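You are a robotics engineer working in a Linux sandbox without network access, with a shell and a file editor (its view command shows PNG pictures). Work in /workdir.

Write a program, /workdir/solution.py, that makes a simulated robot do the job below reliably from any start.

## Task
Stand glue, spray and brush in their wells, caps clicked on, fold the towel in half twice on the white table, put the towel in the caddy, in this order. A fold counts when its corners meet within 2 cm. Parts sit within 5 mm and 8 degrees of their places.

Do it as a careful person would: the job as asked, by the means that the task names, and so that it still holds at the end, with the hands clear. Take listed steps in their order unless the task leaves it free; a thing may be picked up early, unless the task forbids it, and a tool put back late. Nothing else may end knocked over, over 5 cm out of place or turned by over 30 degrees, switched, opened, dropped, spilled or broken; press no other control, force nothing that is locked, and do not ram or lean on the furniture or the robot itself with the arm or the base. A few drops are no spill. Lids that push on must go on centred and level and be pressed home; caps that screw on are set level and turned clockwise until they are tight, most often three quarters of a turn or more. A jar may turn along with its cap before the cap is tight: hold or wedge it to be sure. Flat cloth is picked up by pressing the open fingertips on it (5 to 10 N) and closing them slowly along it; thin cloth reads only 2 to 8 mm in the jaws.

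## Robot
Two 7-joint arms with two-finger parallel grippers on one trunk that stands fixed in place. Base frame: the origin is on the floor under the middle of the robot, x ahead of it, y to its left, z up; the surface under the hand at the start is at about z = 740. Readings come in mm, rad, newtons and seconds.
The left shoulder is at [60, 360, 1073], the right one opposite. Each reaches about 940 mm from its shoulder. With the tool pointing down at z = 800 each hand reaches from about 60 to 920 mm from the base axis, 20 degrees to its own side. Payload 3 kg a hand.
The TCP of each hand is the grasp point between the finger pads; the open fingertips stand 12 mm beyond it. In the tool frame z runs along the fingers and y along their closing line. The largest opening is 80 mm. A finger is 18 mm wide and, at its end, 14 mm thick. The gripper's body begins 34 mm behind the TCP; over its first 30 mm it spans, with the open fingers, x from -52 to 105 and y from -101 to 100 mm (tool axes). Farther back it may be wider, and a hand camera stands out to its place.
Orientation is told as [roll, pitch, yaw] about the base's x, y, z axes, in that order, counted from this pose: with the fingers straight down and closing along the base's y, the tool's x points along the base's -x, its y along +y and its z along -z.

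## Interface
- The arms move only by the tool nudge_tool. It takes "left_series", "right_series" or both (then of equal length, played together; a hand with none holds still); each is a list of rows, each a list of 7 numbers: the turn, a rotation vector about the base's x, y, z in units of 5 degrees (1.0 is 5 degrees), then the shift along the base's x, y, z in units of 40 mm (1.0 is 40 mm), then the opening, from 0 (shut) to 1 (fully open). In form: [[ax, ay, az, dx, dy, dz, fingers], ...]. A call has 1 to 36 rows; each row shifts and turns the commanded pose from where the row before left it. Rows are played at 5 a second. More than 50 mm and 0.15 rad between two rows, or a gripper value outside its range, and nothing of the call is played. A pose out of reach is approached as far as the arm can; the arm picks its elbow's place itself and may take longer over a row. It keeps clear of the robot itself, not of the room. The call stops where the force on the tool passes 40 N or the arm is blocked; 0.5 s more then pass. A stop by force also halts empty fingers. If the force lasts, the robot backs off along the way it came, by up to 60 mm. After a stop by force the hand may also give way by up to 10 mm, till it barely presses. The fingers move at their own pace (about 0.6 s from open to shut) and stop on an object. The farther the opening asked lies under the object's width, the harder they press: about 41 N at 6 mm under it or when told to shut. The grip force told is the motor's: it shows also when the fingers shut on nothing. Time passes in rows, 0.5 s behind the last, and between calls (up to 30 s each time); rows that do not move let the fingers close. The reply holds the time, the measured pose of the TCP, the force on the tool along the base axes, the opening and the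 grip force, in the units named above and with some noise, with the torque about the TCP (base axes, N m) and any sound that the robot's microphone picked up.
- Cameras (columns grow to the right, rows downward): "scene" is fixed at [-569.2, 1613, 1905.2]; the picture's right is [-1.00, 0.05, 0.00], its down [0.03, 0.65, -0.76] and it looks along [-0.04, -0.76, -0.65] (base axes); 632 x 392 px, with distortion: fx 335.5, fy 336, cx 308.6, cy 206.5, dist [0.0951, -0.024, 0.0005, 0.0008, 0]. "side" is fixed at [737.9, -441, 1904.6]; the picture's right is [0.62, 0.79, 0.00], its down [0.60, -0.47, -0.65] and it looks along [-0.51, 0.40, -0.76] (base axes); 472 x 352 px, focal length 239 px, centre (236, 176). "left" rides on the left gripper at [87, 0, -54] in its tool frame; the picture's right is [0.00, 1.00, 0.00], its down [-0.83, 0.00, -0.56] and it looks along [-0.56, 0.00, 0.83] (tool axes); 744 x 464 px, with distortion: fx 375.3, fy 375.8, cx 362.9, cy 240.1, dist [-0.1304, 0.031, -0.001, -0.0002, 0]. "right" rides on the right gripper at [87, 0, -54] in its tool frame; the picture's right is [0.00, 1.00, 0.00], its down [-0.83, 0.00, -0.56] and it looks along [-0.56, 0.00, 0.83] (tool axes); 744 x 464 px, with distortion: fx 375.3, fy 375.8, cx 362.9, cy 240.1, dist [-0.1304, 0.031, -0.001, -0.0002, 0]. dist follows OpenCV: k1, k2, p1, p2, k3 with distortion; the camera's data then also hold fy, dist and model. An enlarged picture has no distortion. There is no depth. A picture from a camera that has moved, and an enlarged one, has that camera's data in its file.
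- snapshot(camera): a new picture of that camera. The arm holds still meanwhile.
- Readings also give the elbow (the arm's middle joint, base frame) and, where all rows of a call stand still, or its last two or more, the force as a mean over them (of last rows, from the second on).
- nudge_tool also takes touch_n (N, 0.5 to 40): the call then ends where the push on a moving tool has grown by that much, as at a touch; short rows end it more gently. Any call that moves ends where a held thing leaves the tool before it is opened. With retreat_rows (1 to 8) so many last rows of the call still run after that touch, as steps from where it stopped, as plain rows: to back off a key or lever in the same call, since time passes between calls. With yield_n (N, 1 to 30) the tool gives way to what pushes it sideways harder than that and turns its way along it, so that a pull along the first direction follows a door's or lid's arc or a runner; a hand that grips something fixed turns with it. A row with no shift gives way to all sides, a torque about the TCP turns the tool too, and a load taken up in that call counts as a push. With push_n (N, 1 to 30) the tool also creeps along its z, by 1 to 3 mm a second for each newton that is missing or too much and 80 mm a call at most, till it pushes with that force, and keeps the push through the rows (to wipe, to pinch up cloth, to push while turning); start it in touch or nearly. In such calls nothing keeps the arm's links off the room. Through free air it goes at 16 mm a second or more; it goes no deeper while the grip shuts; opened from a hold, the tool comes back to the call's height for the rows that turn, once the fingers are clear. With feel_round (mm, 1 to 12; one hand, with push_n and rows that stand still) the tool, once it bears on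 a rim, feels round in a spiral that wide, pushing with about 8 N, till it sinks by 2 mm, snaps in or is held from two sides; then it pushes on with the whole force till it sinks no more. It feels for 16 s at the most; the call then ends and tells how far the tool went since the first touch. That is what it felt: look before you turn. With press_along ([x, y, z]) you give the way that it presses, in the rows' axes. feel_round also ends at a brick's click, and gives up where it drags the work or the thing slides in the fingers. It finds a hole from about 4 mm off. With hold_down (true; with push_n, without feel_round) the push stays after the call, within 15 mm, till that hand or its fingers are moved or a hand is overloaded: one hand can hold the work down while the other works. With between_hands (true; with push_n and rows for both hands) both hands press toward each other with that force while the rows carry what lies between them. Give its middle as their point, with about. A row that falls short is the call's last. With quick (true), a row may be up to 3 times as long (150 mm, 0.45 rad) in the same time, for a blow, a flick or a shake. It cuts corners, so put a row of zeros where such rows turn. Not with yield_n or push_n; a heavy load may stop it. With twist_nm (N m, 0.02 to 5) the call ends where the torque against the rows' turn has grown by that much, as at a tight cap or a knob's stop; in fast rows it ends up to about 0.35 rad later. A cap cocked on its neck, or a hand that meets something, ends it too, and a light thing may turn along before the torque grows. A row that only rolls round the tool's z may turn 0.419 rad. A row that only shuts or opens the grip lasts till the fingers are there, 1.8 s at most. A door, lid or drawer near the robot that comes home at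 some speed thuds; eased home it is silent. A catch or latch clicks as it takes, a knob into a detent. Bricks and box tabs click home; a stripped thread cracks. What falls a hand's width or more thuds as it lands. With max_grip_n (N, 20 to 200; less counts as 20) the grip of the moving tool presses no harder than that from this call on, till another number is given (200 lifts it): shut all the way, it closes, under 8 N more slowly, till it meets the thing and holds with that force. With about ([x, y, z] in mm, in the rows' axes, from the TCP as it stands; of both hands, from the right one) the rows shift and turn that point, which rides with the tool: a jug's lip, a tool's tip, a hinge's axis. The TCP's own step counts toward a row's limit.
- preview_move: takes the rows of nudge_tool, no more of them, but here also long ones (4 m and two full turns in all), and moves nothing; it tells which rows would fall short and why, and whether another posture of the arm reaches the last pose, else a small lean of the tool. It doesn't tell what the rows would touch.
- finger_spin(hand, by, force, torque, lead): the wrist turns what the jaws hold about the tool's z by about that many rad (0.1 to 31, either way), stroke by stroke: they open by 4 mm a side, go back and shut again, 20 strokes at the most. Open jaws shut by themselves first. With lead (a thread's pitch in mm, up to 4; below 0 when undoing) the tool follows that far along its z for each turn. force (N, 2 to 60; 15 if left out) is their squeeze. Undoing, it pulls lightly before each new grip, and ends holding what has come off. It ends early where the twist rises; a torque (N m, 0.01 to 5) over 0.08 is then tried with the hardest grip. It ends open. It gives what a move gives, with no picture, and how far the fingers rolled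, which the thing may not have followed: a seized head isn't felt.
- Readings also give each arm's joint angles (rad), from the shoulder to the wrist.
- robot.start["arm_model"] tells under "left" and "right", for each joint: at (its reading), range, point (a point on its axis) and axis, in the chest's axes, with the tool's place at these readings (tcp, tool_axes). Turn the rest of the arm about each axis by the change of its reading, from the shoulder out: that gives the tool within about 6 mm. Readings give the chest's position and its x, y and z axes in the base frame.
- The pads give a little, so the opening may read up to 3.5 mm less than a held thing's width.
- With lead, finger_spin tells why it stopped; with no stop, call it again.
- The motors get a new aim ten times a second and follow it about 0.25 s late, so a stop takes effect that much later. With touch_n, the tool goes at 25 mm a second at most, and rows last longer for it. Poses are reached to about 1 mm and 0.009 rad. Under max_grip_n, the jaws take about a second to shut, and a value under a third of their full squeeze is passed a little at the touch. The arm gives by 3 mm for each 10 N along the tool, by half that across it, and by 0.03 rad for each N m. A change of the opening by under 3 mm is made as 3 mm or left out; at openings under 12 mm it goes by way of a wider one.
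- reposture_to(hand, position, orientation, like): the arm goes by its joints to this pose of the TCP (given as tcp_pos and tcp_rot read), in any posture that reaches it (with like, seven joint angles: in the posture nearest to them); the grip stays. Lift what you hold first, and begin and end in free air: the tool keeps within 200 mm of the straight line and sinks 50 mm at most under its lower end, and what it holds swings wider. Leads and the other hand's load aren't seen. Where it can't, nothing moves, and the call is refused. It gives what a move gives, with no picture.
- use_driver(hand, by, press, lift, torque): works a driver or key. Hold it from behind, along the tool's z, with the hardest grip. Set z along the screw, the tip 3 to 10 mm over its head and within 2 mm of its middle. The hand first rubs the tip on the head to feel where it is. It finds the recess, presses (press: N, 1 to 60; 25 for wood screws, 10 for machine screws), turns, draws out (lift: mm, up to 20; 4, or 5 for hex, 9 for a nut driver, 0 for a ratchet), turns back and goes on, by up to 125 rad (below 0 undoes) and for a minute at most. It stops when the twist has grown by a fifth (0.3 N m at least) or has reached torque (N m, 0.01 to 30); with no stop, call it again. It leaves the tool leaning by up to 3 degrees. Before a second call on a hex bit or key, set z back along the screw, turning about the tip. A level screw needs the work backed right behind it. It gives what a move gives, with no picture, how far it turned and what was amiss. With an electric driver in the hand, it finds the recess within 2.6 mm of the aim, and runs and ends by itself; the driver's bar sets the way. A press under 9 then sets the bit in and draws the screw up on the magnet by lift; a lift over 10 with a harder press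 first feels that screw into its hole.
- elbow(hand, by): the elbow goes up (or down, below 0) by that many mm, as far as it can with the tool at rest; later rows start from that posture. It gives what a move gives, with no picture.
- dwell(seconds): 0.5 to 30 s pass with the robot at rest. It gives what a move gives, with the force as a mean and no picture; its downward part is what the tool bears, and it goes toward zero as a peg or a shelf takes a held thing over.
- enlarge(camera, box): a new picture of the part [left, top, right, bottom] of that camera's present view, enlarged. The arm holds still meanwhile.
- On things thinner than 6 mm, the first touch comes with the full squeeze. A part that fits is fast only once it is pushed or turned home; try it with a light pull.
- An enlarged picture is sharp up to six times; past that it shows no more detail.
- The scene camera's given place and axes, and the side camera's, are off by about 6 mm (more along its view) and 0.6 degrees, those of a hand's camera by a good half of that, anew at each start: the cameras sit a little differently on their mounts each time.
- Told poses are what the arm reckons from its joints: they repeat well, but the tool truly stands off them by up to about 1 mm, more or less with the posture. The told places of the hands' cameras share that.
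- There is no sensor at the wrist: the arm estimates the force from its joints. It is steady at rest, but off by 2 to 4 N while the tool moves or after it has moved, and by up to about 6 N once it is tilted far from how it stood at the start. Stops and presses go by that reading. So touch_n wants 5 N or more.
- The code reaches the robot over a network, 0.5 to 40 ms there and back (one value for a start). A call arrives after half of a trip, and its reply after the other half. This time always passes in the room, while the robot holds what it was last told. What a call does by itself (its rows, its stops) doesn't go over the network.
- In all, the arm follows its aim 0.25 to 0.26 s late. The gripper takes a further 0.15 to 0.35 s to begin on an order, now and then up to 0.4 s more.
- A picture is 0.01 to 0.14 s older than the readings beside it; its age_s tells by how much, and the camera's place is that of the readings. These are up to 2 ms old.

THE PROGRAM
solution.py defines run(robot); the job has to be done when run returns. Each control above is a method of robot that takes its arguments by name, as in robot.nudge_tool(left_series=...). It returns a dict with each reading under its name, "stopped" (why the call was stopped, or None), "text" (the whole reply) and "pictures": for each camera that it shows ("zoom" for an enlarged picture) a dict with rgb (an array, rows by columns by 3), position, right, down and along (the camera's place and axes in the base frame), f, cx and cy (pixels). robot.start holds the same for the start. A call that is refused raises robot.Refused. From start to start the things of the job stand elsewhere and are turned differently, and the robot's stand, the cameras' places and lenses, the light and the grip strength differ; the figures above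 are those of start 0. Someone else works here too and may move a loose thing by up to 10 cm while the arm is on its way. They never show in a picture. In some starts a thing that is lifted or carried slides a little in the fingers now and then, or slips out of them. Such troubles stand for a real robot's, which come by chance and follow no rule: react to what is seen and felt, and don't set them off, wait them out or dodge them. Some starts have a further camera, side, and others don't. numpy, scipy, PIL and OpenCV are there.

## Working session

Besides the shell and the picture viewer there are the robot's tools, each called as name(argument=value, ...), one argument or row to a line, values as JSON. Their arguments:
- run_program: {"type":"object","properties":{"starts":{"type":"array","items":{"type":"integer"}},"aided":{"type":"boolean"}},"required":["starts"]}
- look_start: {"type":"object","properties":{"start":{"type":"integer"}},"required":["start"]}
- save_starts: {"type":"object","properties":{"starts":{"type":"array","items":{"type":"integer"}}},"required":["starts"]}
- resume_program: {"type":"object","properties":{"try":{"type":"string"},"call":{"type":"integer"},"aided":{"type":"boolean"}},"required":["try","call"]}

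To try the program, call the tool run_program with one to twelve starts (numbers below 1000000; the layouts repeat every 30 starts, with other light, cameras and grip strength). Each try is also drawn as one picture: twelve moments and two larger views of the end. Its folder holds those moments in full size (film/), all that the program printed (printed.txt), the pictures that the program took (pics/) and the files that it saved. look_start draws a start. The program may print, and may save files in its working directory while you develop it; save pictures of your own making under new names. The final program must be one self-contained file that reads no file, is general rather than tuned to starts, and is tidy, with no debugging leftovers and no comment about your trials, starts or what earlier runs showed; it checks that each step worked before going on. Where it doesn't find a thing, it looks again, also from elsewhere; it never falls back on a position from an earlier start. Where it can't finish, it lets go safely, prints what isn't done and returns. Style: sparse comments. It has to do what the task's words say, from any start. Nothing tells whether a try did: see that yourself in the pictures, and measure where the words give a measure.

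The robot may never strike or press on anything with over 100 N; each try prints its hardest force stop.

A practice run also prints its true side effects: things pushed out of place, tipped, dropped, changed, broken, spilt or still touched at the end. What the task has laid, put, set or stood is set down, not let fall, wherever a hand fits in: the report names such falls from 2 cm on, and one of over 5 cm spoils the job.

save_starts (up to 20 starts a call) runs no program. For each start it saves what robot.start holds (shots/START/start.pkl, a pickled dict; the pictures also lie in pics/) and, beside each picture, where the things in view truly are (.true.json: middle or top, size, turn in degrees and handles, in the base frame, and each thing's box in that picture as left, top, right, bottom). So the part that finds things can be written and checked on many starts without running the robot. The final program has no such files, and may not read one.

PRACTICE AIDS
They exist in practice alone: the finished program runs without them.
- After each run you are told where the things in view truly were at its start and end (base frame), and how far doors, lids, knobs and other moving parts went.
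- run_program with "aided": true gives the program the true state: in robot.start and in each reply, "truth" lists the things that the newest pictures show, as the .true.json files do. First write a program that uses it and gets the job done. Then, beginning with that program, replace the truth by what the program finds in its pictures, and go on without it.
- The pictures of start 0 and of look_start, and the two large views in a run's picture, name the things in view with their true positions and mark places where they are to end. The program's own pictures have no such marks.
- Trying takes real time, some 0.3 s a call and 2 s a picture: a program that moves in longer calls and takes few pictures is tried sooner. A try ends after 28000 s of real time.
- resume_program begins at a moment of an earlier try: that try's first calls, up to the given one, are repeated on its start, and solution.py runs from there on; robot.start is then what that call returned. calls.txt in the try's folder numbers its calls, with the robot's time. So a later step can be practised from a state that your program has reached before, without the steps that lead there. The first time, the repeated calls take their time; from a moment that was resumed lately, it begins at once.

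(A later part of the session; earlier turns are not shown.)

```bash
cd /workdir; wc -l src/*.py dev/*.py dev/*.sh; cat dev/mk.sh; cat src/a_base.py
```

```text
   255 src/a_base.py
   178 src/b_view.py
   340 src/c_things.py
   124 src/d_bench.py
   408 src/e_stow.py
   372 src/f_towel.py
   121 src/g_fold.py
   177 src/h_carry.py
    42 src/i_run.py
    22 dev/an33.py
    15 dev/an33b.py
    35 dev/base0.py
    56 dev/cal0.py
    59 dev/d2.py
    55 dev/dbg.py
    14 dev/e1.py
     7 dev/e10.py
    21 dev/e11.py
    18 dev/e12.py
     4 dev/e13.py
    22 dev/e14.py
    17 dev/e15.py
    25 dev/e16.py
    27 dev/e17.py
    20 dev/e18.py
    25 dev/e19.py
    23 dev/e2.py
    24 dev/e20.py
    11 dev/e21.py
     7 dev/e22.py
    20 dev/e23.py
    25 dev/e24.py
    25 dev/e25.py
    13 dev/e26.py
    23 dev/e27.py
    13 dev/e28.py
     4 dev/e29.py
    20 dev/e3.py
    29 dev/e30.py
    26 dev/e31.py
    15 dev/e32.py
    20 dev/e33.py
    16 dev/e34.py
    17 dev/e35.py
    16 dev/e36.py
    16 dev/e37.py
     7 dev/e38.py
    16 dev/e39.py
    21 dev/e4.py
    24 dev/e40.py
    16 dev/e40b.py
    13 dev/e41.py
    16 dev/e42.py
    21 dev/e43.py
    24 dev/e44.py
    24 dev/e45.py
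     4 dev/e46.py
    19 dev/e47.py
     7 dev/e48.py
    21 dev/e49.py
    22 dev/e5.py
     6 dev/e50.py
    22 dev/e51.py
    24 dev/e52.py
    10 dev/e53.py
    53 dev/e6.py
    16 dev/e7.py
   147 dev/e8.py
    28 dev/e9.py
    61 dev/fit0.py
    24 dev/fit1.py
    31 dev/fit2.py
    60 dev/fit3.py
     6 dev/full.py
    46 dev/hf.py
    10 dev/layout.py
    30 dev/layout2.py
    41 dev/lib.py
    20 dev/lint.py
    15 dev/mont.py
    48 dev/old_g_fold.py
    13 dev/rect.py
    13 dev/sm.py
    15 dev/t1.py
     7 dev/t2.py
     7 dev/t3.py
     5 dev/t4.py
    13 dev/t5.py
    55 dev/t6.py
    24 dev/t7.py
    14 dev/tips.py
    14 dev/tops.py
     9 dev/tops2.py
    14 dev/truth0.py
    31 dev/tw.py
    72 dev/tw2.py
     3 dev/last.sh
     3 dev/lg.sh
     2 dev/mk.sh
     2 dev/rl.sh
    15 dev/sl.sh
     2 dev/tl.sh
  4108 total
#!/bin/bash
cd /workdir; cat src/*.py dev/dbg.py $(for n in "$@"; do echo dev/$n.py; done) > solution.py; python3 dev/lint.py solution.py
"""Stow glue, spray and brush in the caddy, fold the towel twice and lay it in the tray."""
import functools
import itertools
import math
import re

import cv2
import numpy as np
from scipy import ndimage
from scipy.optimize import least_squares
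from scipy.spatial import cKDTree
from scipy.spatial.transform import Rotation

HANDS = ("left", "right")
SIDE = {"left": 1.0, "right": -1.0}
OTHER = {"left": "right", "right": "left"}
DOWN = np.diag([-1.0, 1.0, -1.0])
UP = np.array([0.0, 0.0, 1.0])
TABLE = 740.0
TIP = 12.0
FULL = 80.0
LENS = np.array([87.0, 0.0, -54.0])


class Failed(Exception):
    """A step that could not be brought about."""


# ---------------------------------------------------------------- geometry

def vec(*v):
    return np.array(v, float)


def norm(v):
    return float(np.linalg.norm(v))


def unit(v):
    return np.asarray(v, float) / max(norm(v), 1e-9)


def at(p, z):
    return vec(p[0], p[1], z)


def heading(v):
    return math.degrees(math.atan2(v[1], v[0]))


def toward(degrees):
    return vec(math.cos(math.radians(degrees)), math.sin(math.radians(degrees)), 0)


def wrap(degrees, period=360.0):
    return (degrees + period / 2) % period - period / 2


def turn(axis, degrees):
    return Rotation.from_rotvec(unit(axis) * degrees, degrees=True).as_matrix()


def tool(yaw=0.0, tilt=0.0, roll=0.0):
    """Tool axes; a positive tilt swings the fingers toward the camera's side."""
    return Rotation.from_euler("xyz", [roll, tilt, yaw], degrees=True).as_matrix() @ DOWN


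def twist(a, b):
    return Rotation.from_matrix(b @ a.T).as_rotvec()


def spun(rotvec):
    return Rotation.from_rotvec(rotvec).as_matrix()


def shoulder(h):
    return vec(60, 360 * SIDE[h], 1073)


def angles(h, p, axes):
    """Yaw, tilt and roll of a tool, the yaw counted within the range of that hand's wrist."""
    roll, tilt, yaw = Rotation.from_matrix(axes @ DOWN).as_euler("xyz", degrees=True)
    middle = heading(p - shoulder(h)) - 45 * SIDE[h]
    return vec(middle + wrap(yaw - middle), tilt, roll)


def stretch(h, p, axes):
    """How far the wrist has to be from the shoulder for this pose."""
    flange = p - 210 * axes[:, 2] - shoulder(h)
    along = flange @ axes[:, 2]
    return math.hypot(norm(flange - along * axes[:, 2]) - 88, along)


def within_reach(h, p, axes):
    middle = heading(p - shoulder(h)) - 45 * SIDE[h]
    return 218 < stretch(h, p, axes) < 692 and abs(angles(h, p, axes)[0] - middle) < 155


def sweep(h, start, end, count=None):
    """Poses that lead from one pose to another the way round that the wrist allows."""
    a, b = angles(h, *start), angles(h, *end)
    count = count or max(1, math.ceil(max(abs(b - a)) / 40))
    return [(start[0] + f * (end[0] - start[0]), tool(*(a + f * (b - a)))) for f in np.linspace(0, 1, count + 1)[1:]]


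def climb(score, start, steps, rounds):
    """Pattern search for the best score; the steps are halved after each round."""
    best, top = vec(*start), score(vec(*start))
    for moves in (np.diag(steps) / 2 ** k for k in range(rounds)):
        for _ in range(12):
            value, trial = max(((score(best + m), best + m) for m in (*moves, *-moves)), key=lambda t: t[0])
            if value <= top:
                break
            top, best = value, trial
    return best, top


# ---------------------------------------------------------------- motion

class Rig:
    """Absolute, straight moves on top of the robot's relative rows."""

    def __init__(self, robot):
        self.robot = robot
        self.read = robot.start
        self.aim, self.clicks = {}, 0
        self.jaw = {h: min(FULL, self.width(h)) for h in HANDS}
        self.cameras = {}
        for h in HANDS:
            self.sync(h)

    def pos(self, h):
        return vec(*self.read[h + "_tcp_pos"])

    def axes(self, h):
        return Rotation.from_euler("xyz", self.read[h + "_tcp_rot"]).as_matrix() @ DOWN

    def pose(self, h):
        return self.pos(h), self.axes(h)

    def width(self, h):
        return float(self.read[h + "_gripper_width"])

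    def force(self, h):
        return vec(*self.read[h + "_wrist_force"])

    def joints(self, h):
        return vec(*self.read[h + "_joint angles"])

    def sync(self, h):
        self.aim[h] = self.pose(h)

    def call(self, name, **args):
        reply = getattr(self.robot, name)(**args)
        if "left_tcp_pos" in reply:
            self.read = reply
        self.clicks += len(re.findall("heard:.*(?:snap|click)", reply["text"]))
        return reply

    def rows(self, legs, speed, spin):
        """Rows for legs of the form {hand: (position, axes, opening)}; None keeps a value."""
        hands = [h for h in HANDS if any(h in leg for leg in legs)]
        state = {h: (*self.aim[h], self.jaw[h]) for h in hands}
        rows = {h: [] for h in hands}
        for leg in legs:
            count, goal = leg.get("rows", 1), {}
            for h in hands:
                wish = (*leg.get(h, ()), None, None, None)
                goal[h] = tuple(old if new is None else new for old, new in zip(state[h], wish))
                count = max(count, math.ceil(norm(goal[h][0] - state[h][0]) * 5 / leg.get("speed", speed) - 1e-6),
                            math.ceil(norm(twist(state[h][1], goal[h][1])) / spin - 1e-6))
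            for h in hands:
                step = [*np.degrees(twist(state[h][1], goal[h][1])) / (5 * count),
                        *(goal[h][0] - state[h][0]) / (40 * count)]
                jaws = np.linspace(state[h][2], goal[h][2], count + 1)[1:] if leg.get("slow") else [goal[h][2]] * count
                rows[h] += [[*map(float, step), float(np.clip(j / FULL, 0, 1))] for j in jaws]
            state = goal
        return rows

    def play(self, legs, speed=230.0, spin=0.145, **options):
        """Runs the legs; returns why they were stopped, or None."""
        rows = self.rows(legs, speed, spin)
        total = len(next(iter(rows.values())))
        size = math.ceil(total / math.ceil(total / 36))
        for first in range(0, total, size):
            part = {h: r[first:first + size] for h, r in rows.items()}
            reply = self.call("nudge_tool", **{h + "_series": r for h, r in part.items()}, **options)
            stop = reply["stopped"] or ("out of reach" if "hand out of reach" in reply["text"] else None)
            last = re.search(r"stopped in row (\d+)", reply["text"])
            for h, r in part.items():
                p, axes = self.aim[h]
                for row in r:
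                    p = p + 40 * vec(*row[3:6])
                    axes = Rotation.from_rotvec(5 * vec(*row[:3]), degrees=True).as_matrix() @ axes
                self.aim[h] = (p, axes)
                self.jaw[h] = FULL * r[min(int(last[1]) if last else 36, len(r)) - 1][6]
                astray = norm(p - self.pos(h)) > 8 + 0.5 * norm(self.force(h))
                if astray and not stop and "push_n" not in options: log('NOTE desync', h, (p - self.pos(h)).round())  #D
                if stop or astray or "push_n" in options:
                    self.sync(h)
            if stop:
                return stop
        return None

    def move(self, h, p=None, axes=None, jaw=None, **options):
        return self.play([{h: (p, axes, jaw)}], **options)

    def shift(self, h, by, **options):
        return self.move(h, self.aim[h][0] + by, **options)

    def grip(self, h, jaw, **options):
        self.play([{h: (None, None, jaw)}], **options)
        return self.width(h)

    def wait(self, seconds):
        self.call("dwell", seconds=seconds)

    def can(self, legs, stride=1e4):
        """Whether the arms could play the legs; short strides tell it more surely."""
        rows = self.rows(legs, 5 * stride, stride / 300)
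        try:
            return "every row is in reach" in self.call("preview_move", **{h + "_series": r for h, r in rows.items()})["text"]
        except self.robot.Refused:
            return False

    def reaches(self, h, poses):
        return self.can([{h: pose} for pose in poses])

    def route(self, h, start, end, height):
        """Up to a height, across and down."""
        over = [(at(p, max(p[2], height)), axes) for p, axes in (start, end)]
        poses = [over[0], *sweep(h, *over), end]
        return [b for a, b in zip([start, *poses], poses) if norm(a[0] - b[0]) + norm(twist(a[1], b[1])) > 1e-4] or [end]

    def travel(self, h, p, axes, jaw=None, height=910.0, **options):
        legs = [{h: pose} for pose in self.route(h, self.aim[h], (p, axes), height)]
        legs[min(1, len(legs) - 1)][h] += (jaw,)
        stop = self.play(legs, **options)
        if stop:
            self.shift(h, 30 * UP, speed=60)
            raise Failed(f"the {h} hand was stopped on its way: {stop}")

    def glide(self, poses):
        """Legs that take the hands to their poses together, each in a straight line."""
        return [dict(zip(poses, step)) for step in zip(*(sweep(h, self.aim[h], poses[h], 4) for h in poses))]

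    def park(self, h):
        self.travel(h, vec(330, 560 * SIDE[h], 1020), tool(), FULL)

    def look(self, h):
        self.wait(0.5)
        view = View(self.call("snapshot", camera=h)["pictures"][h])
        if h not in self.cameras:
            self.cameras[h] = Camera(view, *self.pose(h))
        return self.cameras[h].placed(view, *self.pose(h), self.width(h))
```

```bash
cd /workdir; cat src/b_view.py
```

```text
# ---------------------------------------------------------------- pictures

class View:
    """A picture with its camera model."""

    def __init__(self, picture):
        self.rgb = np.ascontiguousarray(picture["rgb"][..., :3], dtype=np.uint8)
        self.eye = vec(*picture["position"])
        self.axes = Rotation.from_matrix(np.array([picture[k] for k in ("right", "down", "along")]).T).as_matrix()
        self.lens = np.array([[picture["f"], 0, picture["cx"]], [0, picture.get("fy", picture["f"]), picture["cy"]], [0, 0, 1]])
        self.dist = vec(*picture.get("dist", [0] * 5))
        self.open = np.ones(self.rgb.shape[:2], bool)
        self.image = balanced(self.rgb)
        self.tones = tones(self.image)

    def project(self, points):
        q = (np.asarray(points, float) - self.eye) @ self.axes
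        depth = np.maximum(q[..., 2], 1e-3)
        x, y = np.clip(q[..., 0] / depth, -2, 2), np.clip(q[..., 1] / depth, -2, 2)
        k1, k2, p1, p2, k3 = self.dist
        r = x * x + y * y
        gain = 1 + r * (k1 + r * (k2 + r * k3))
        u = x * gain + 2 * p1 * x * y + p2 * (r + 2 * x * x)
        v = y * gain + p1 * (r + 2 * y * y) + 2 * p2 * x * y
        return np.stack([self.lens[0, 0] * u + self.lens[0, 2], self.lens[1, 1] * v + self.lens[1, 2]], -1)

    def rays(self, pixels):
        pixels = np.asarray(pixels, float).reshape(-1, 1, 2)
        flat = cv2.undistortPointsIter(pixels, self.lens, self.dist, None, None, (cv2.TERM_CRITERIA_COUNT, 20, 0))
        return np.c_[flat.reshape(-1, 2), np.ones(len(flat))] @ self.axes.T

    def on_level(self, pixels, z):
        rays = self.rays(pixels)
        return self.eye + rays * ((z - self.eye[2]) / rays[:, 2:])

    def sample(self, image, points, outside=0):
        uv = self.project(points).astype(np.float32)
        return cv2.remap(image, uv[..., 0], uv[..., 1], cv2.INTER_LINEAR, borderValue=outside)

    def edges(self, pixels, normals, reach, hidden=None, rising=False):
        """The sharpest edge near each pixel along its normal, and whether there is one."""
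        steps = np.arange(-reach - 2, reach + 2.01, 0.25)
        grid = (pixels[:, None] + normals[:, None] * steps[:, None]).astype(np.float32)
        profile = cv2.remap(np.sqrt(self.image), grid[..., 0], grid[..., 1], cv2.INTER_CUBIC)
        slope = 4 * ndimage.gaussian_filter1d(profile, 3, axis=1, order=1)[:, 8:-8]
        sharp = slope.sum(2) / 3 ** 0.5 if rising else np.linalg.norm(slope, axis=2)
        best = sharp.argmax(1)
        clear = (self.open if hidden is None else self.open & ~hidden).astype(np.uint8)
        seen = cv2.remap(clear, grid[..., 0], grid[..., 1], cv2.INTER_NEAREST).all(1)
        found = seen & (best > 0) & (best < sharp.shape[1] - 1) & (sharp.max(1) > 0.025)
        return pixels + normals * steps[8:-8][best][:, None], found, seen


class Camera:
    """A hand camera, whose true seat on the gripper is found from the outline of the open pads."""

    PADS = np.array([(6.7, s * (40 + d), 11.4, 0, -1) for s in (-1, 1) for d in (2, 3.5, 5, 6.5, 8)]
                    + [(x, s * 40, z, -s, 0) for s in (-1, 1)
                       for x, z in ((-4.4, 11.4), (-5.6, 10.9), (-6.5, 10.2), (-7.1, 9.2), (-7.6, 8.1))])
    SPREAD = vec(2.2, 2.2, 4.2, 0.005, 0.005, 0.005)

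    def __init__(self, view, p, axes):
        self.told, self.error, self.pads = ((view.eye - p) @ axes, axes.T @ view.axes), np.zeros(6), None

    def seat(self, view, error, p=np.zeros(3), axes=np.eye(3)):
        """Moves the view to where the camera is with that error, which counts in likely spreads."""
        (eye, own), error = self.told, error * self.SPREAD
        view.eye, view.axes = p + axes @ (eye + own @ error[:3]), axes @ own @ spun(error[3:])
        return view

    def misfit(self, view, error, edges, found):
        return np.sum((self.seat(view, error).project(self.PADS[:, :3]) - edges) * self.PADS[:, 3:], 1)[found]

    def calibrate(self, view):
        light, normals = np.log(view.image.max(2) + 0.05), self.PADS[:, 3:]

        def pads(q):
            return self.seat(view, q).project(self.PADS[:, :3])

        def contrast(q):
            inner, outer = (ndimage.map_coordinates(light, (pads(q) + d * normals).T[::-1], order=1) for d in (-5, 5))
            return np.minimum(outer - inner, 0.5).sum() - 0.5 * np.sum(inner > -0.7) - 0.05 * q @ q

        q = max((0.8 * vec(*q, 0, 0, 0) for q in itertools.product(range(-5, 6), repeat=3)), key=contrast)
        for reach in (8, 4):
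            seen = view.edges(pads(q), normals, reach, rising=True)[:2]
            q = least_squares(lambda z: np.r_[2 * np.arcsinh(self.misfit(view, z, *seen)), z], q).x
        if np.sum(abs(self.misfit(view, q, *seen)) < 0.8) >= 18:
            self.error, self.pads = q, seen

    def tune(self, views, caddy):
        """Fits the seat and the empty caddy's pose together to pictures from different sides."""
        guesses, z = [caddy.snapped(view)[0] for view in views], np.r_[self.error, caddy.pose]

        def misfit(z):
            parts = [3 * self.misfit(views[0], z[:6], *self.pads)] if self.pads else []
            for view, (normals, edges, found, _) in zip(views, seen):
                self.seat(view, z[:6], *view.tool)
                parts.append(np.sum((view.project(Caddy(z[6:]).points(view)) - edges) * normals, 1)[found])
            return np.concatenate(parts)

        for reach in (5, 3, 2):
            seen = [guess.observe(view, reach, None) for guess, view in zip(guesses, views)]
            z = least_squares(lambda z: np.r_[misfit(z), 2 * z[:6]], z, loss="soft_l1", f_scale=0.2 * reach).x
            good, guesses = abs(misfit(z)) < 1.3, [Caddy(z[6:])] * len(views)
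        log('  tune', good.sum(), len(good), (z[:6] * self.SPREAD * (1, 1, 1, 57, 57, 57)).round(2), z[6:].round(1))  #D
        fits = good.sum() > max(150 * len(views), 0.85 * len(good))
        self.error = z[:6] if fits else self.error
        for view in views:
            self.seat(view, self.error, *view.tool)
        return fits

    def placed(self, view, p, axes, opening):
        """The view from where the camera truly is, with the fingers masked."""
        if opening > FULL - 1 and not self.pads:
            self.calibrate(view)
        view.tool = p, axes
        self.seat(view, self.error, p, axes)
        half = max(opening / 2 - 2.5, 0)
        (left, v), (right, _) = view.project(p + np.array([[11, -half, 13], [11, half, 13]]) @ axes.T).astype(int)
        view.open[max(v - 4, 0):, :left + 1] = view.open[max(v - 4, 0):, right:] = False
        return view


class Chart:
    """A level grid on the table: rows run along x, columns along y."""

    def __init__(self, low, high, cell):
        self.low, self.cell = vec(*low[:2]), cell
        self.x, self.y = np.meshgrid(np.arange(low[0], high[0], cell), np.arange(low[1], high[1], cell), indexing="ij")

    def points(self, z):
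        return np.dstack([self.x, self.y, np.full(self.x.shape, z)])

    def place(self, contour):
        return self.low + self.cell * np.asarray(contour, float).reshape(-1, 2)[:, ::-1]

    def index(self, places):
        return np.round((np.asarray(places)[..., :2] - self.low) / self.cell).astype(int)


def balanced(rgb):
    """The picture with its bright, dull parts (the table) made neutral grey of level 1."""
    image = rgb.astype(np.float32)
    top, low = image.max(2), image.min(2)
    dull = (top - low < 0.3 * top) & (top < 250)
    if dull.sum() < 500:
        return image / 160
    bright = dull & (top >= np.percentile(top[dull], 55))
    return image / np.median(image[bright], axis=0)


def tones(image):
    """Masks of the colours that matter."""
    r, g, b = np.moveaxis(cv2.GaussianBlur(image, (0, 0), 0.7), -1, 0) + 0.01
    top, low = np.maximum.reduce([r, g, b]), np.minimum.reduce([r, g, b])
    return {
        "blue": (b > 1.45 * r) & (b > 1.2 * g) & (g > 1.1 * r),
        "purple": (r > 1.06 * g) & (b > np.where(top > 0.4, 1.2, 1.35) * g) & (b > 1.08 * r),
        "green": (g > 1.5 * r) & (g > 0.95 * b) | (g > 1.17 * r) & (g > 1.1 * b),
        "red": (r > 1.9 * g) & (r > 1.6 * b) & (g < 1.2 * b),
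        "yellow": (g > 1.3 * b) & (g > 0.55 * r) & (g < 1.1 * r),
        "orange": (b < 0.62 * r) & (g < 0.74 * r) & (g - b > 0.05 * r),
        "white": (low > 0.72 * top) & (top > 0.3),
    }


def blobs(mask, least):
    count, labels, stats, _ = cv2.connectedComponentsWithStats(mask.astype(np.uint8), connectivity=4)
    order = sorted(range(1, count), key=lambda k: -stats[k, cv2.CC_STAT_AREA])
    return [labels == k for k in order if stats[k, cv2.CC_STAT_AREA] >= least]


def outline(mask):
    contours, _ = cv2.findContours(mask.astype(np.uint8), cv2.RETR_EXTERNAL, cv2.CHAIN_APPROX_NONE)
    return max(contours, key=len).reshape(-1, 2)
```

```bash
cd /workdir; cat src/c_things.py
```

```text
# ---------------------------------------------------------------- the caddy

FLOOR, RIM, BLOCK = 744.0, 762.0, 772.0
WELLS = {"glue": (-70.0, 143.0, 13.5), "spray": (0.0, 143.0, 17.0), "brush": (70.0, 143.0, 10.4)}


def caddy_edges():
    """Points on the caddy's upper edges, their dark-to-bright normals, and which belong to wells."""
    rays = np.array([toward(a) for a in range(0, 360, 9)])
    points = [vec(x, y, BLOCK) + r * rays for x, y, r in WELLS.values()]
    normals = [rays] * 3
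    sides = [((-100, 170, BLOCK), (100, 170, BLOCK), 90, 30), ((-100, -107, RIM), (100, -107, RIM), -90, 20)]
    for s, out in ((1, 0), (-1, 180)):
        sides += [((110 * s, 112, BLOCK), (110 * s, 164, BLOCK), out, 10), ((107 * s, -100, RIM), (107 * s, 90, RIM), out, 20)]
    for a, b, out, count in sides:
        points.append(np.linspace(a, b, count))
        normals.append(np.tile(toward(out), (count, 1)))
    points = np.vstack(points)
    return points, np.vstack(normals), np.arange(len(points)) < 3 * len(rays)


class Caddy:
    """The caddy at x, y (the middle of its tray) and yaw."""

    POINTS, NORMALS, IN_WELL = caddy_edges()

    def __init__(self, pose):
        self.pose, self.origin, self.axes = vec(*pose), at(pose, 0), turn(UP, pose[2])
        self.normals = self.NORMALS @ self.axes.T

    def place(self, local):
        return np.asarray(local, float) @ self.axes.T + self.origin

    def local(self, points):
        return (points - self.origin) @ self.axes

    def well(self, name):
        return self.place((*WELLS[name][:2], FLOOR))

    def level(self, points, margin=0.0):
        """Height of the caddy or the table under the points."""
        x, y, _ = np.moveaxis(self.local(points), -1, 0)
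        inside = (abs(x) < 110 + margin) & (abs(y - 30) < 140 + margin)
        return np.select([~inside, y > 106 - margin, np.maximum(abs(x), abs(y)) > 104 - margin], [TABLE, BLOCK, RIM], FLOOR)

    def points(self, view):
        """The edges that show against their background: of a side that faces the camera, that is its foot."""
        points = self.place(self.POINTS)
        points[~self.IN_WELL & (np.sum((view.eye - points) * self.normals, 1) > 0), 2] = TABLE
        return points

    def contrast(self, view, light, gap):
        """How well the outer edges show, and how well those of the wells do."""
        rise = [view.sample(light, (self.points(view) + d * self.normals)[None], np.nan)[0] for d in (-gap, gap)]
        rise = np.nan_to_num(np.clip(rise[1] - rise[0], -0.2, 0.7))
        return float(rise[~self.IN_WELL].mean()), float(rise[self.IN_WELL].mean())

    def snapped(self, view):
        """The pose nearby that suits this picture best, as a first guess for its edges."""
        light = np.where(view.open, np.log(view.image.mean(2) + 0.05), np.nan).astype(np.float32)
        pose = self.pose
        for gap, steps in ((8, (4, 4, 2)), (4, (2, 2, 1)), (2, (1, 1, 0.5))):
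            pose, _ = climb(lambda q: np.dot(Caddy(q).contrast(view, light, gap), (1, 0.3)), pose, steps, 2)
        return Caddy(pose), Caddy(pose).contrast(view, light, 3)

    def observe(self, view, reach, hidden):
        points = self.points(view)
        pixels = view.project(points)
        along = view.project(points + np.cross(UP, self.normals)) - pixels
        normals = along[:, ::-1] * (1, -1) / (np.linalg.norm(along, axis=1, keepdims=True) + 1e-9)
        normals *= np.sign(np.sum(normals * (view.project(points + self.normals) - pixels), 1))[:, None]
        return normals, *view.edges(pixels, normals, reach, hidden, rising=True)

    def fitted(self, view, hidden, used, moves, reaches):
        """The caddy moved to fit some of its edges, with how many of them fit and how many could."""
        caddy = self
        for reach in reaches:
            normals, edges, found, seen = caddy.observe(view, reach, hidden)

            def misfit(q):
                return np.sum((view.project(Caddy(caddy.pose + q @ moves).points(view)) - edges) * normals, 1)[found & used]

            q = least_squares(lambda q: np.r_[misfit(q), q], np.zeros(len(moves)), loss="soft_l1", f_scale=0.2 * reach).x
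            good, caddy = np.sum(abs(misfit(q)) < 1.3), Caddy(caddy.pose + q @ moves)
        log('  caddy', good, np.sum(seen & used), caddy.pose.round(1))  #D
        return caddy, good, np.sum(seen & used)

    def refined(self, view):
        """The caddy as this picture has it, or None if it isn't about here."""
        caddy, good, most = self.snapped(view)[0].fitted(view, None, ~self.IN_WELL, 10 * np.eye(3), (5, 3, 2))
        return caddy if good > max(30, 0.55 * most) else None

    def centred(self, view, name, hidden):
        """The caddy shifted so that one well fits a close picture, or None if the well isn't there."""
        own = np.arange(len(self.POINTS)) // 40 == list(WELLS).index(name)
        caddy, good, most = self.fitted(view, hidden, own, 3 * np.eye(3)[:2], (8, 4, 2))
        return caddy if good >= max(10, 0.6 * most) else None


def find_caddy(view, last=None):
    """The empty wells tell which way round it stands; once they are taken, its last pose does."""
    chart = Chart((100, -700), (950, 800), 2.0)
    blue = view.sample((view.tones["blue"] & view.open).astype(np.uint8), chart.points(RIM))
    for blob in blobs(cv2.morphologyEx(blue, cv2.MORPH_CLOSE, np.ones((5, 5))), 4000)[:2]:
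        middle, _, angle = cv2.minAreaRect(chart.place(outline(blob)).astype(np.float32))
        guesses = [Caddy((*(middle - 30 * toward(yaw + 90)[:2]), yaw)) for yaw in angle + np.arange(0, 360, 90)
                   if last is None or abs(wrap(yaw - last.pose[2])) <= 90]
        caddy, (outer, wells) = max((guess.snapped(view) for guess in guesses), key=lambda t: sum(t[1]))
        log('  find', round(outer, 2), round(wells, 2), caddy.pose.round())  #D
        if outer > 0.22 and (last or wells > 0.2):
            return caddy
    return None


# ---------------------------------------------------------------- loose things

def drum(radius, low, high):
    return np.array([at(radius * toward(a), z) for z in (low, high) for a in range(0, 360, 10)])


def slab(width, depth, low, high):
    return np.array(list(itertools.product((-width / 2, width / 2), (-depth / 2, depth / 2), (low, high))), float)


# Convex parts stacked along z from the foot; the longest one gives a thing its colour.
PARTS = {
    "glue": [("white", drum(13, 1.4, 8.2)), ("purple", drum(13.35, 8.2, 61.5)), ("white", drum(13, 61.5, 64)),
             ("white", drum(10.6, 64, 77)), ("white", drum(9, 77, 83.5))],
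    "spray": [("white", drum(16.5, 1.4, 8)), ("green", drum(16.85, 8, 65.4)), ("white", drum(16.5, 65.4, 70)),
              ("white", drum(13.5, 70, 81.4)), ("white", drum(7, 81.4, 96))],
    "brush": [("red", slab(15, 15.2, 0, 75)), ("red", slab(15.2, 29.6, 75, 86.7)), ("yellow", slab(11.5, 26.5, 86.7, 103))],
    "glue cap": [("purple", drum(13, 0, 26.8))],
    "spray cap": [("green", drum(16.4, 0, 32))],
}
SHOULDERS = {"glue": 64.0, "spray": 70.0}


class Thing:
    """A loose thing with its foot at p; the third of its axes runs up through it."""

    def __init__(self, name, p, axes=None, parts=None):
        self.name, self.p, self.axes = name, p, np.eye(3) if axes is None else axes
        self.parts = parts or PARTS[name]
        self.colour, body = max(self.parts, key=lambda part: np.ptp(part[1][:, 2]))
        self.radius, self.middle = body[:, 1].max(), body[:, 2].mean()
        self.height = self.parts[-1][1][:, 2].max()

    def place(self, local):
        return np.asarray(local, float) @ self.axes.T + self.p

    def centre(self):
        return self.place((0, 0, self.height / 2))

    def skin(self):
        return self.place(np.vstack([corners for _, corners in self.parts]))

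    def lean(self):
        return math.degrees(math.acos(np.clip(self.axes[2, 2], -1, 1)))

    def moved(self, by, pivot):
        spin = spun(by[3:])
        return Thing(self.name, pivot + by[:3] + spin @ (self.p - pivot), spin @ self.axes, self.parts)

    def carried(self, start, end):
        """Where it is once the hand that holds it has gone from one pose to another."""
        return self.moved(np.r_[end[0] - start[0], twist(start[1], end[1])], start[0])

    def discs(self):
        """Level discs (x, y, top, radius) that cover it from above."""
        rows = []
        for _, corners in self.parts:
            radius = np.hypot(corners[:, 0], corners[:, 1]).max()
            for z in np.linspace(corners[:, 2].min(), corners[:, 2].max(), 2 + int(np.ptp(corners[:, 2]) / 8)):
                rows.append([*self.place((0, 0, z)) + UP * radius * math.sin(math.radians(self.lean())), radius])
        return np.array(rows)

    def hulls(self, view):
        """Colour, corners and their pixels for each part's outline, from the farthest part to the nearest."""
        eye = (view.eye - self.p) @ self.axes[:, 2]
        hulls = []
        for colour, corners in sorted(self.parts, key=lambda part: -max(part[1][:, 2].min() - eye, eye - part[1][:, 2].max())):
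            pixels = view.project(self.place(corners))
            keep = cv2.convexHull(pixels.astype(np.float32), returnPoints=False)[:, 0]
            hulls.append((colour, corners[keep], pixels[keep]))
        return hulls

    def paint(self, view, hulls=None):
        """Each pixel's part, counted from 1 in the order of the hulls."""
        canvas = np.zeros(view.open.shape, np.uint8)
        for k, (_, _, pixels) in enumerate(hulls or self.hulls(view)):
            cv2.fillConvexPoly(canvas, np.round(16 * pixels).astype(np.int32), k + 1, shift=4)
        return canvas

    def match(self, view, hidden):
        """How many pixels speak for this pose, less those against it, and how many could."""
        hulls = self.hulls(view)
        canvas = self.paint(view, hulls)
        u, v, w, h = cv2.boundingRect(canvas)
        box = np.s_[v:v + h, u:u + w]
        canvas = canvas[box] * (view.open[box] & ~hidden[box])
        score = most = 0.0
        # A glossy label loses its colour when it is seen along its length.
        facing = norm(np.cross(unit(view.eye - self.place((0, 0, self.middle))), self.axes[:, 2]))
        sure = np.clip(2.5 * facing - 0.6, 0.1, 1) if self.name in ("glue", "spray") else 1.0
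        for k, (colour, _, _) in enumerate(hulls):
            hits = view.tones[colour][box][canvas == k + 1]
            gain, loss = {"white": (0.5, 0.7), "yellow": (1.0, 0.3)}.get(colour, (1.0, sure))
            score += gain * hits.sum() - loss * (~hits).sum()
            most += gain * (hits.sum() + min(loss / gain, 1) * (~hits).sum())
        return score, most

    def contour(self, view):
        """Own points, pixels and outward normals along the visible borders between colours."""
        hulls = self.hulls(view)
        canvas = self.paint(view, hulls)
        colours = np.array([""] + [hull[0] for hull in hulls])
        points, normals = [], []
        for k, (colour, corners, pixels) in enumerate(hulls):
            for a, b, pa, pb in zip(corners, np.roll(corners, -1, 0), pixels, np.roll(pixels, -1, 0)):
                count = max(1, round(norm(pb - pa) / 4))
                normal = unit((pb - pa)[::-1] * (1, -1))
                normal *= np.sign(normal @ (pa - pixels.mean(0)))
                for f in (np.arange(count) + 0.5) / count:
                    inner, outer = (np.round(pa + f * (pb - pa) + d * normal).astype(int)[::-1] for d in (-1.5, 2))
                    if all((0 <= i).all() and (i < canvas.shape).all() for i in (inner, outer)):
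                        beside = canvas[tuple(outer)]
                        if canvas[tuple(inner)] == k + 1 and beside <= k and colours[beside] != colour:
                            points.append(a + f * (b - a))
                            normals.append(normal)
        return np.reshape(points, (-1, 3)), np.reshape(normals, (-1, 2))

    def refined(self, view, moves, pivot, hidden=None, span=(-1, 200)):
        """The pose that fits the edges within a span of its height; each of the moves is a likely shift and turn."""
        q = np.zeros(len(moves))
        for reach in (5, 3, 2):
            now = self.moved(q @ moves, pivot)
            points, normals = now.contour(view)
            within = (points[:, 2] > span[0]) & (points[:, 2] < span[1])
            if within.sum() < 8:
                break
            points, normals = points[within], normals[within]
            edges, found, _ = view.edges(view.project(now.place(points)), normals, reach, hidden)
            weight = 2 * math.sqrt(15 / max(found.sum(), 15))

            def misfit(z):
                pixels = view.project(self.moved(z @ moves, pivot).place(points))
                return np.r_[weight * np.arcsinh(np.sum((pixels - edges) * normals, 1)[found]), z]

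            q = least_squares(misfit, q).x
        return self.moved(q @ moves, pivot)


def agreement(thing, views, hidden):
    score, most = np.sum([thing.match(view, mask) for view, mask in zip(views, hidden)], 0)
    return score / max(most, 150)


def covered(view, things):
    mask = np.zeros(view.open.shape, np.uint8)
    for thing in things:
        mask |= thing.paint(view)
    return cv2.dilate(mask, np.ones((5, 5))) > 0


def stowed(name, caddy, capped=False, yaw=0.0):
    """What shows of a thing that stands in its well."""
    parts = [(colour, np.maximum(corners, (-99, -99, BLOCK - FLOOR))) for colour, corners in PARTS[name]
             if corners[:, 2].max() > BLOCK - FLOOR and not (capped and corners[:, 2].max() > SHOULDERS[name])]
    if capped:
        parts += [(colour, corners + SHOULDERS[name] * UP) for colour, corners in PARTS[name + " cap"]]
    return Thing(name, caddy.well(name), turn(UP, yaw), parts)


def resting(name, caddy, q):
    """A thing with its coloured middle over q: upright, or with its top toward q[2], then lifted, raised and rolled."""
    thing = Thing(name, at(q, 0))
    ground = float(caddy.level(thing.p))
    if len(q) == 2:
        sunk = name in WELLS and any(norm(at(caddy.well(w), 0) - thing.p) < 6 for w in WELLS)
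        return Thing(name, at(q, FLOOR if sunk else ground))
    lift, pitch, roll = (*q, 0, 0, 0)[3:6]
    across = np.cross(toward(q[2]), UP)
    axes = turn(across, pitch) @ np.column_stack([UP, across, toward(q[2])]) @ turn(UP, roll)
    ground = FLOOR if ground == RIM or len(q) > 3 else ground
    return Thing(name, at(q, ground + lift + thing.radius) - thing.middle * axes[:, 2], axes)


def open_end_down(cap, views):
    """The cap or the cap turned end for end, as the shading of its ends tells: the open one is dark inside."""
    votes = []
    for view, (z, way) in itertools.product(views, ((0, -1), (cap.height, 1))):
        seen = cap.refined(view, np.diag([1.5, 1.5, 0, 0, 0, 0.03]), cap.centre())
        facing = way * unit(view.eye - cap.centre()) @ cap.axes[:, 2]
        light = np.where(view.open, np.log(view.image.mean(2) + 0.02), np.nan).astype(np.float32)
        rings = view.sample(light, seen.place([drum(f * cap.radius, z, z) for f in (0.3, 0.55, 0.85, 0.93)]), np.nan)
        if facing > 0.3 and np.isfinite(rings).all():
            hollow = np.median(rings[2:].max(0)) - np.percentile(rings[:2], 35)
            log('  hollow', cap.name, way, round(facing, 2), round(float(hollow), 2))  #D
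            votes.append(way * facing * np.clip(hollow - 0.18, -0.18, 0.3))
    return cap.moved(np.r_[0, 0, 0, math.pi * cap.axes[:, 0]], cap.centre()) if sum(votes) > 0 else cap


def find_thing(name, views, caddy, others):
    """The resting pose that suits the views best, or None."""
    hidden = [covered(view, others) for view in views]
    model = Thing(name, np.zeros(3))

    def score(q):
        thing = resting(name, caddy, q)
        return sum(thing.match(view, mask)[0] for view, mask in zip(views, hidden))

    starts = []
    for view, mask in zip(views, hidden):
        for blob, ground in itertools.product(blobs(view.tones[model.colour] & view.open & ~mask, 120)[:5], (FLOOR, BLOCK)):
            pixel = np.argwhere(blob).mean(0)[::-1]
            upright, flat = (view.on_level(pixel, ground + z)[0] for z in (model.middle, model.radius))
            if norm(flat[:2] - caddy.pose[:2]) < 650 and (ground == FLOOR or caddy.level(flat, 25) > FLOOR):
                along = max(range(0, 360, 15), key=lambda a: score([*flat[:2], a]))
                for a in (along, along + 180):
                    starts.append(max(([*(flat + d * toward(a))[:2], a] for d in range(-20, 21, 5)), key=score))
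                starts += [upright[:2]] * (name != "brush")
    fits = [climb(score, q, (4, 4, 10)[:len(q)], 3) for q in sorted(starts, key=score)[-6:]]
    if not fits:
        return None
    q, value = max(fits, key=lambda fit: fit[1] * (1.04 if len(fit[0]) == 2 else 1))
    if len(views) > 1 and agreement(resting(name, caddy, q), views, hidden) < 0.8:
        rolls = (0, 45, 90, 135) if name == "brush" else (0,)
        propped = [(*fit[0], *more) for fit in fits if len(fit[0]) == 3
                   for more in itertools.product((4, 15, 28), (-25, 3, 25, 55), rolls)]
        for start in sorted(propped, key=score)[-3:]:
            trial, worth = climb(score, start, (4, 4, 10, 4, 10, 20), 3)
            if worth / 1.12 > value:
                q, value = trial, worth / 1.12
    thing = resting(name, caddy, q)
    log('  agree', name, round(agreement(thing, views, hidden), 2), np.round(q))  #D
    if agreement(thing, views, hidden) < 0.4:
        return None
    return thing if name in WELLS else open_end_down(thing, views)
```

```bash
cd /workdir; cat src/d_bench.py
```

```text
# ---------------------------------------------------------------- the table and what is on it

ORDER = ("glue", "spray", "brush", "glue cap", "spray cap")
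DEPTH = 580.0  # of the strip of table that is used


@functools.cache
def hand_points(opening):
    """Points on the skin of the fingers, gripper, camera and wrist, in the tool's axes."""
    near = opening / 2
    boxes = [(-32, 32, -101, 101, -105, -34), (-53, -30, -19, 19, -82, -43), (30, 105, -22, 22, -80, -40),
             (-50, 50, -50, 50, -260, -105)]
    for s in (-1, 1):
        boxes += [(-9, 9, s * near, s * (near + 14), -10, TIP), (-11, 11, s * near, s * (near + 27), -34, -10)]
    points = []
    for box in boxes:
        lines = [np.linspace(a, b, 2 + int(abs(b - a) / 14)) for a, b in zip(box[::2], box[1::2])]
        grid = np.stack(np.meshgrid(*lines, indexing="ij"), -1)
        skin = np.ones(grid.shape[:3], bool)
        skin[1:-1, 1:-1, 1:-1] = False
        points.append(grid[skin])
    return np.vstack(points)


def table_limits(view):
    """The table's near edge and where other things begin on its far and right sides, or None."""
    light = cv2.GaussianBlur(np.log(view.image.mean(2) + 0.05), (0, 0), 1.2)
    smooth = cv2.erode(((np.hypot(*np.gradient(light)) < 0.025) & view.tones["white"] & view.open).astype(np.uint8), None)
    chart = Chart(view.eye[:2] - (350, 600), view.eye[:2] + (550, 300), 4.0)
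    level = chart.points(TABLE)
    found = blobs(cv2.morphologyEx(view.sample(smooth, level), cv2.MORPH_OPEN, np.ones((3, 3))), 10000)
    if not found:
        return None
    bare = found[0]
    ahead = np.where(bare, chart.x, np.nan)[:, (abs(chart.y[0] - view.eye[1]) < 80) & bare.any(0)]
    near, far = np.median(np.nanmin(ahead, 0)) - 5, np.median(np.nanmax(ahead, 0)) + 5
    towel = ndimage.binary_dilation(view.sample(view.tones["orange"].astype(np.uint8), level), iterations=8)
    unseen = ndimage.binary_dilation(view.sample(view.open.astype(np.uint8), level) == 0, iterations=4)
    taken = ndimage.binary_opening(~bare & ~towel & ~unseen, iterations=3) & (abs(chart.x - near - 220) < 180)
    right = chart.y[taken & (chart.y < view.eye[1] - 120)].max(initial=chart.y.min())
    return (near, min(far, near + DEPTH), right) if far - near > 450 else None


class Bench:
    """What is known of the table, the caddy and its things."""

    def __init__(self, rig):
        self.rig, self.caddy = rig, None
        self.near = self.far = self.right = None
        self.done, self.loose = set(), {}

    def standing(self):
        return {name: stowed(name, self.caddy, name + " cap" in self.done) for name in WELLS if name in self.done}

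    def things(self, but=None):
        return [thing for name, thing in (self.standing() | self.loose).items() if name != but]

    def headroom(self, points, things, margin=3.0):
        """How far the points stay above whatever is under them."""
        under = np.maximum.reduce([self.caddy.level(points, margin), 825 * (points[:, 1] < self.right + margin),
                                   np.minimum(TABLE + 1.4 * (points[:, 0] + margin - self.far), 1015)])
        low = points[:, 2] < 900
        if things and low.any():
            discs = np.vstack([thing.discs() for thing in things])
            over = np.linalg.norm(points[low, None, :2] - discs[:, :2], axis=2) < discs[:, 3] + margin + 5
            under[low] = np.maximum(under[low], (over * discs[:, 2]).max(1))
        return float((points[:, 2] - under).min())

    def room(self, pose, opening, things, margin=3.0):
        return self.headroom(pose[0] + hand_points(opening) @ pose[1].T, things, margin)

    def overlook(self, h, p, height, yaw):
        """A picture from straight above a place."""
        axes = tool(yaw, 25)
        self.rig.travel(h, at(p, TABLE + height) - axes @ LENS, axes, FULL, height=880)
        return self.rig.look(h)

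    def measure_table(self):
        for x, y in ((490, -230), (450, -300), (560, -150)):
            limits = table_limits(self.overlook("right", (x, y), 580, 0))
            if limits:
                self.near, self.far, self.right = limits
                return
        raise Failed("the table was not found")

    def vantages(self, h, target, wishes):
        """Pictures of a place, for each wish (yaw, tilt, distance) from as near that yaw as the arm allows."""
        rig, views, used = self.rig, [], []
        for yaw, tilt, distance in wishes:
            for change in (0, -30, 30, -60, 60, -90, -120, 90):
                axes = tool(SIDE[h] * (yaw + change), tilt)
                p = target - distance * axes @ vec(-0.45, 0, 0.89) - axes @ LENS
                fresh = all(abs(yaw + change - a) > 50 or tilt != b for a, b in used)
                if fresh and 300 < norm((p - shoulder(h))[:2]) < 760 and rig.reaches(h, rig.route(h, rig.aim[h], (p, axes), 910)):
                    rig.travel(h, p, axes, FULL)
                    views.append(rig.look(h))
                    used.append((yaw + change, tilt))
                    break
        return views

    def seek_caddy(self, h):
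        places = [self.caddy.place((0, 30, 0))] if self.caddy else []
        for p in places + [(470, 180), (540, 380), (500, -50), (620, 200), (400, 450), (500, -300)]:
            for view in self.vantages(h, at(p, TABLE), [(0, 28, 500)]):
                caddy = find_caddy(view, self.caddy if self.done else None)
                if caddy:
                    self.caddy = caddy
                    return
        raise Failed("the caddy was not found")

    def measure_caddy(self, h, distance=330, yaw=0):
        """Fixes the caddy's pose from two close pictures, and returns them."""
        for attempt in range(4):
            if attempt or not self.caddy:
                self.seek_caddy(h)
            wishes = [(yaw - 25 * attempt - more, 0, distance + 15 * attempt) for more in (0, 75)]
            views = self.vantages(h, self.caddy.place((0, 40, BLOCK)), wishes)
            poses = [fit.pose for view in views if (fit := self.caddy.refined(view))]
            if len(poses) >= (1 if attempt else 2) and norm(poses[0][:2] - poses[-1][:2]) < 5:
                self.caddy = Caddy(np.mean(poses, 0))
                return views
        raise Failed("the caddy could not be measured")
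```

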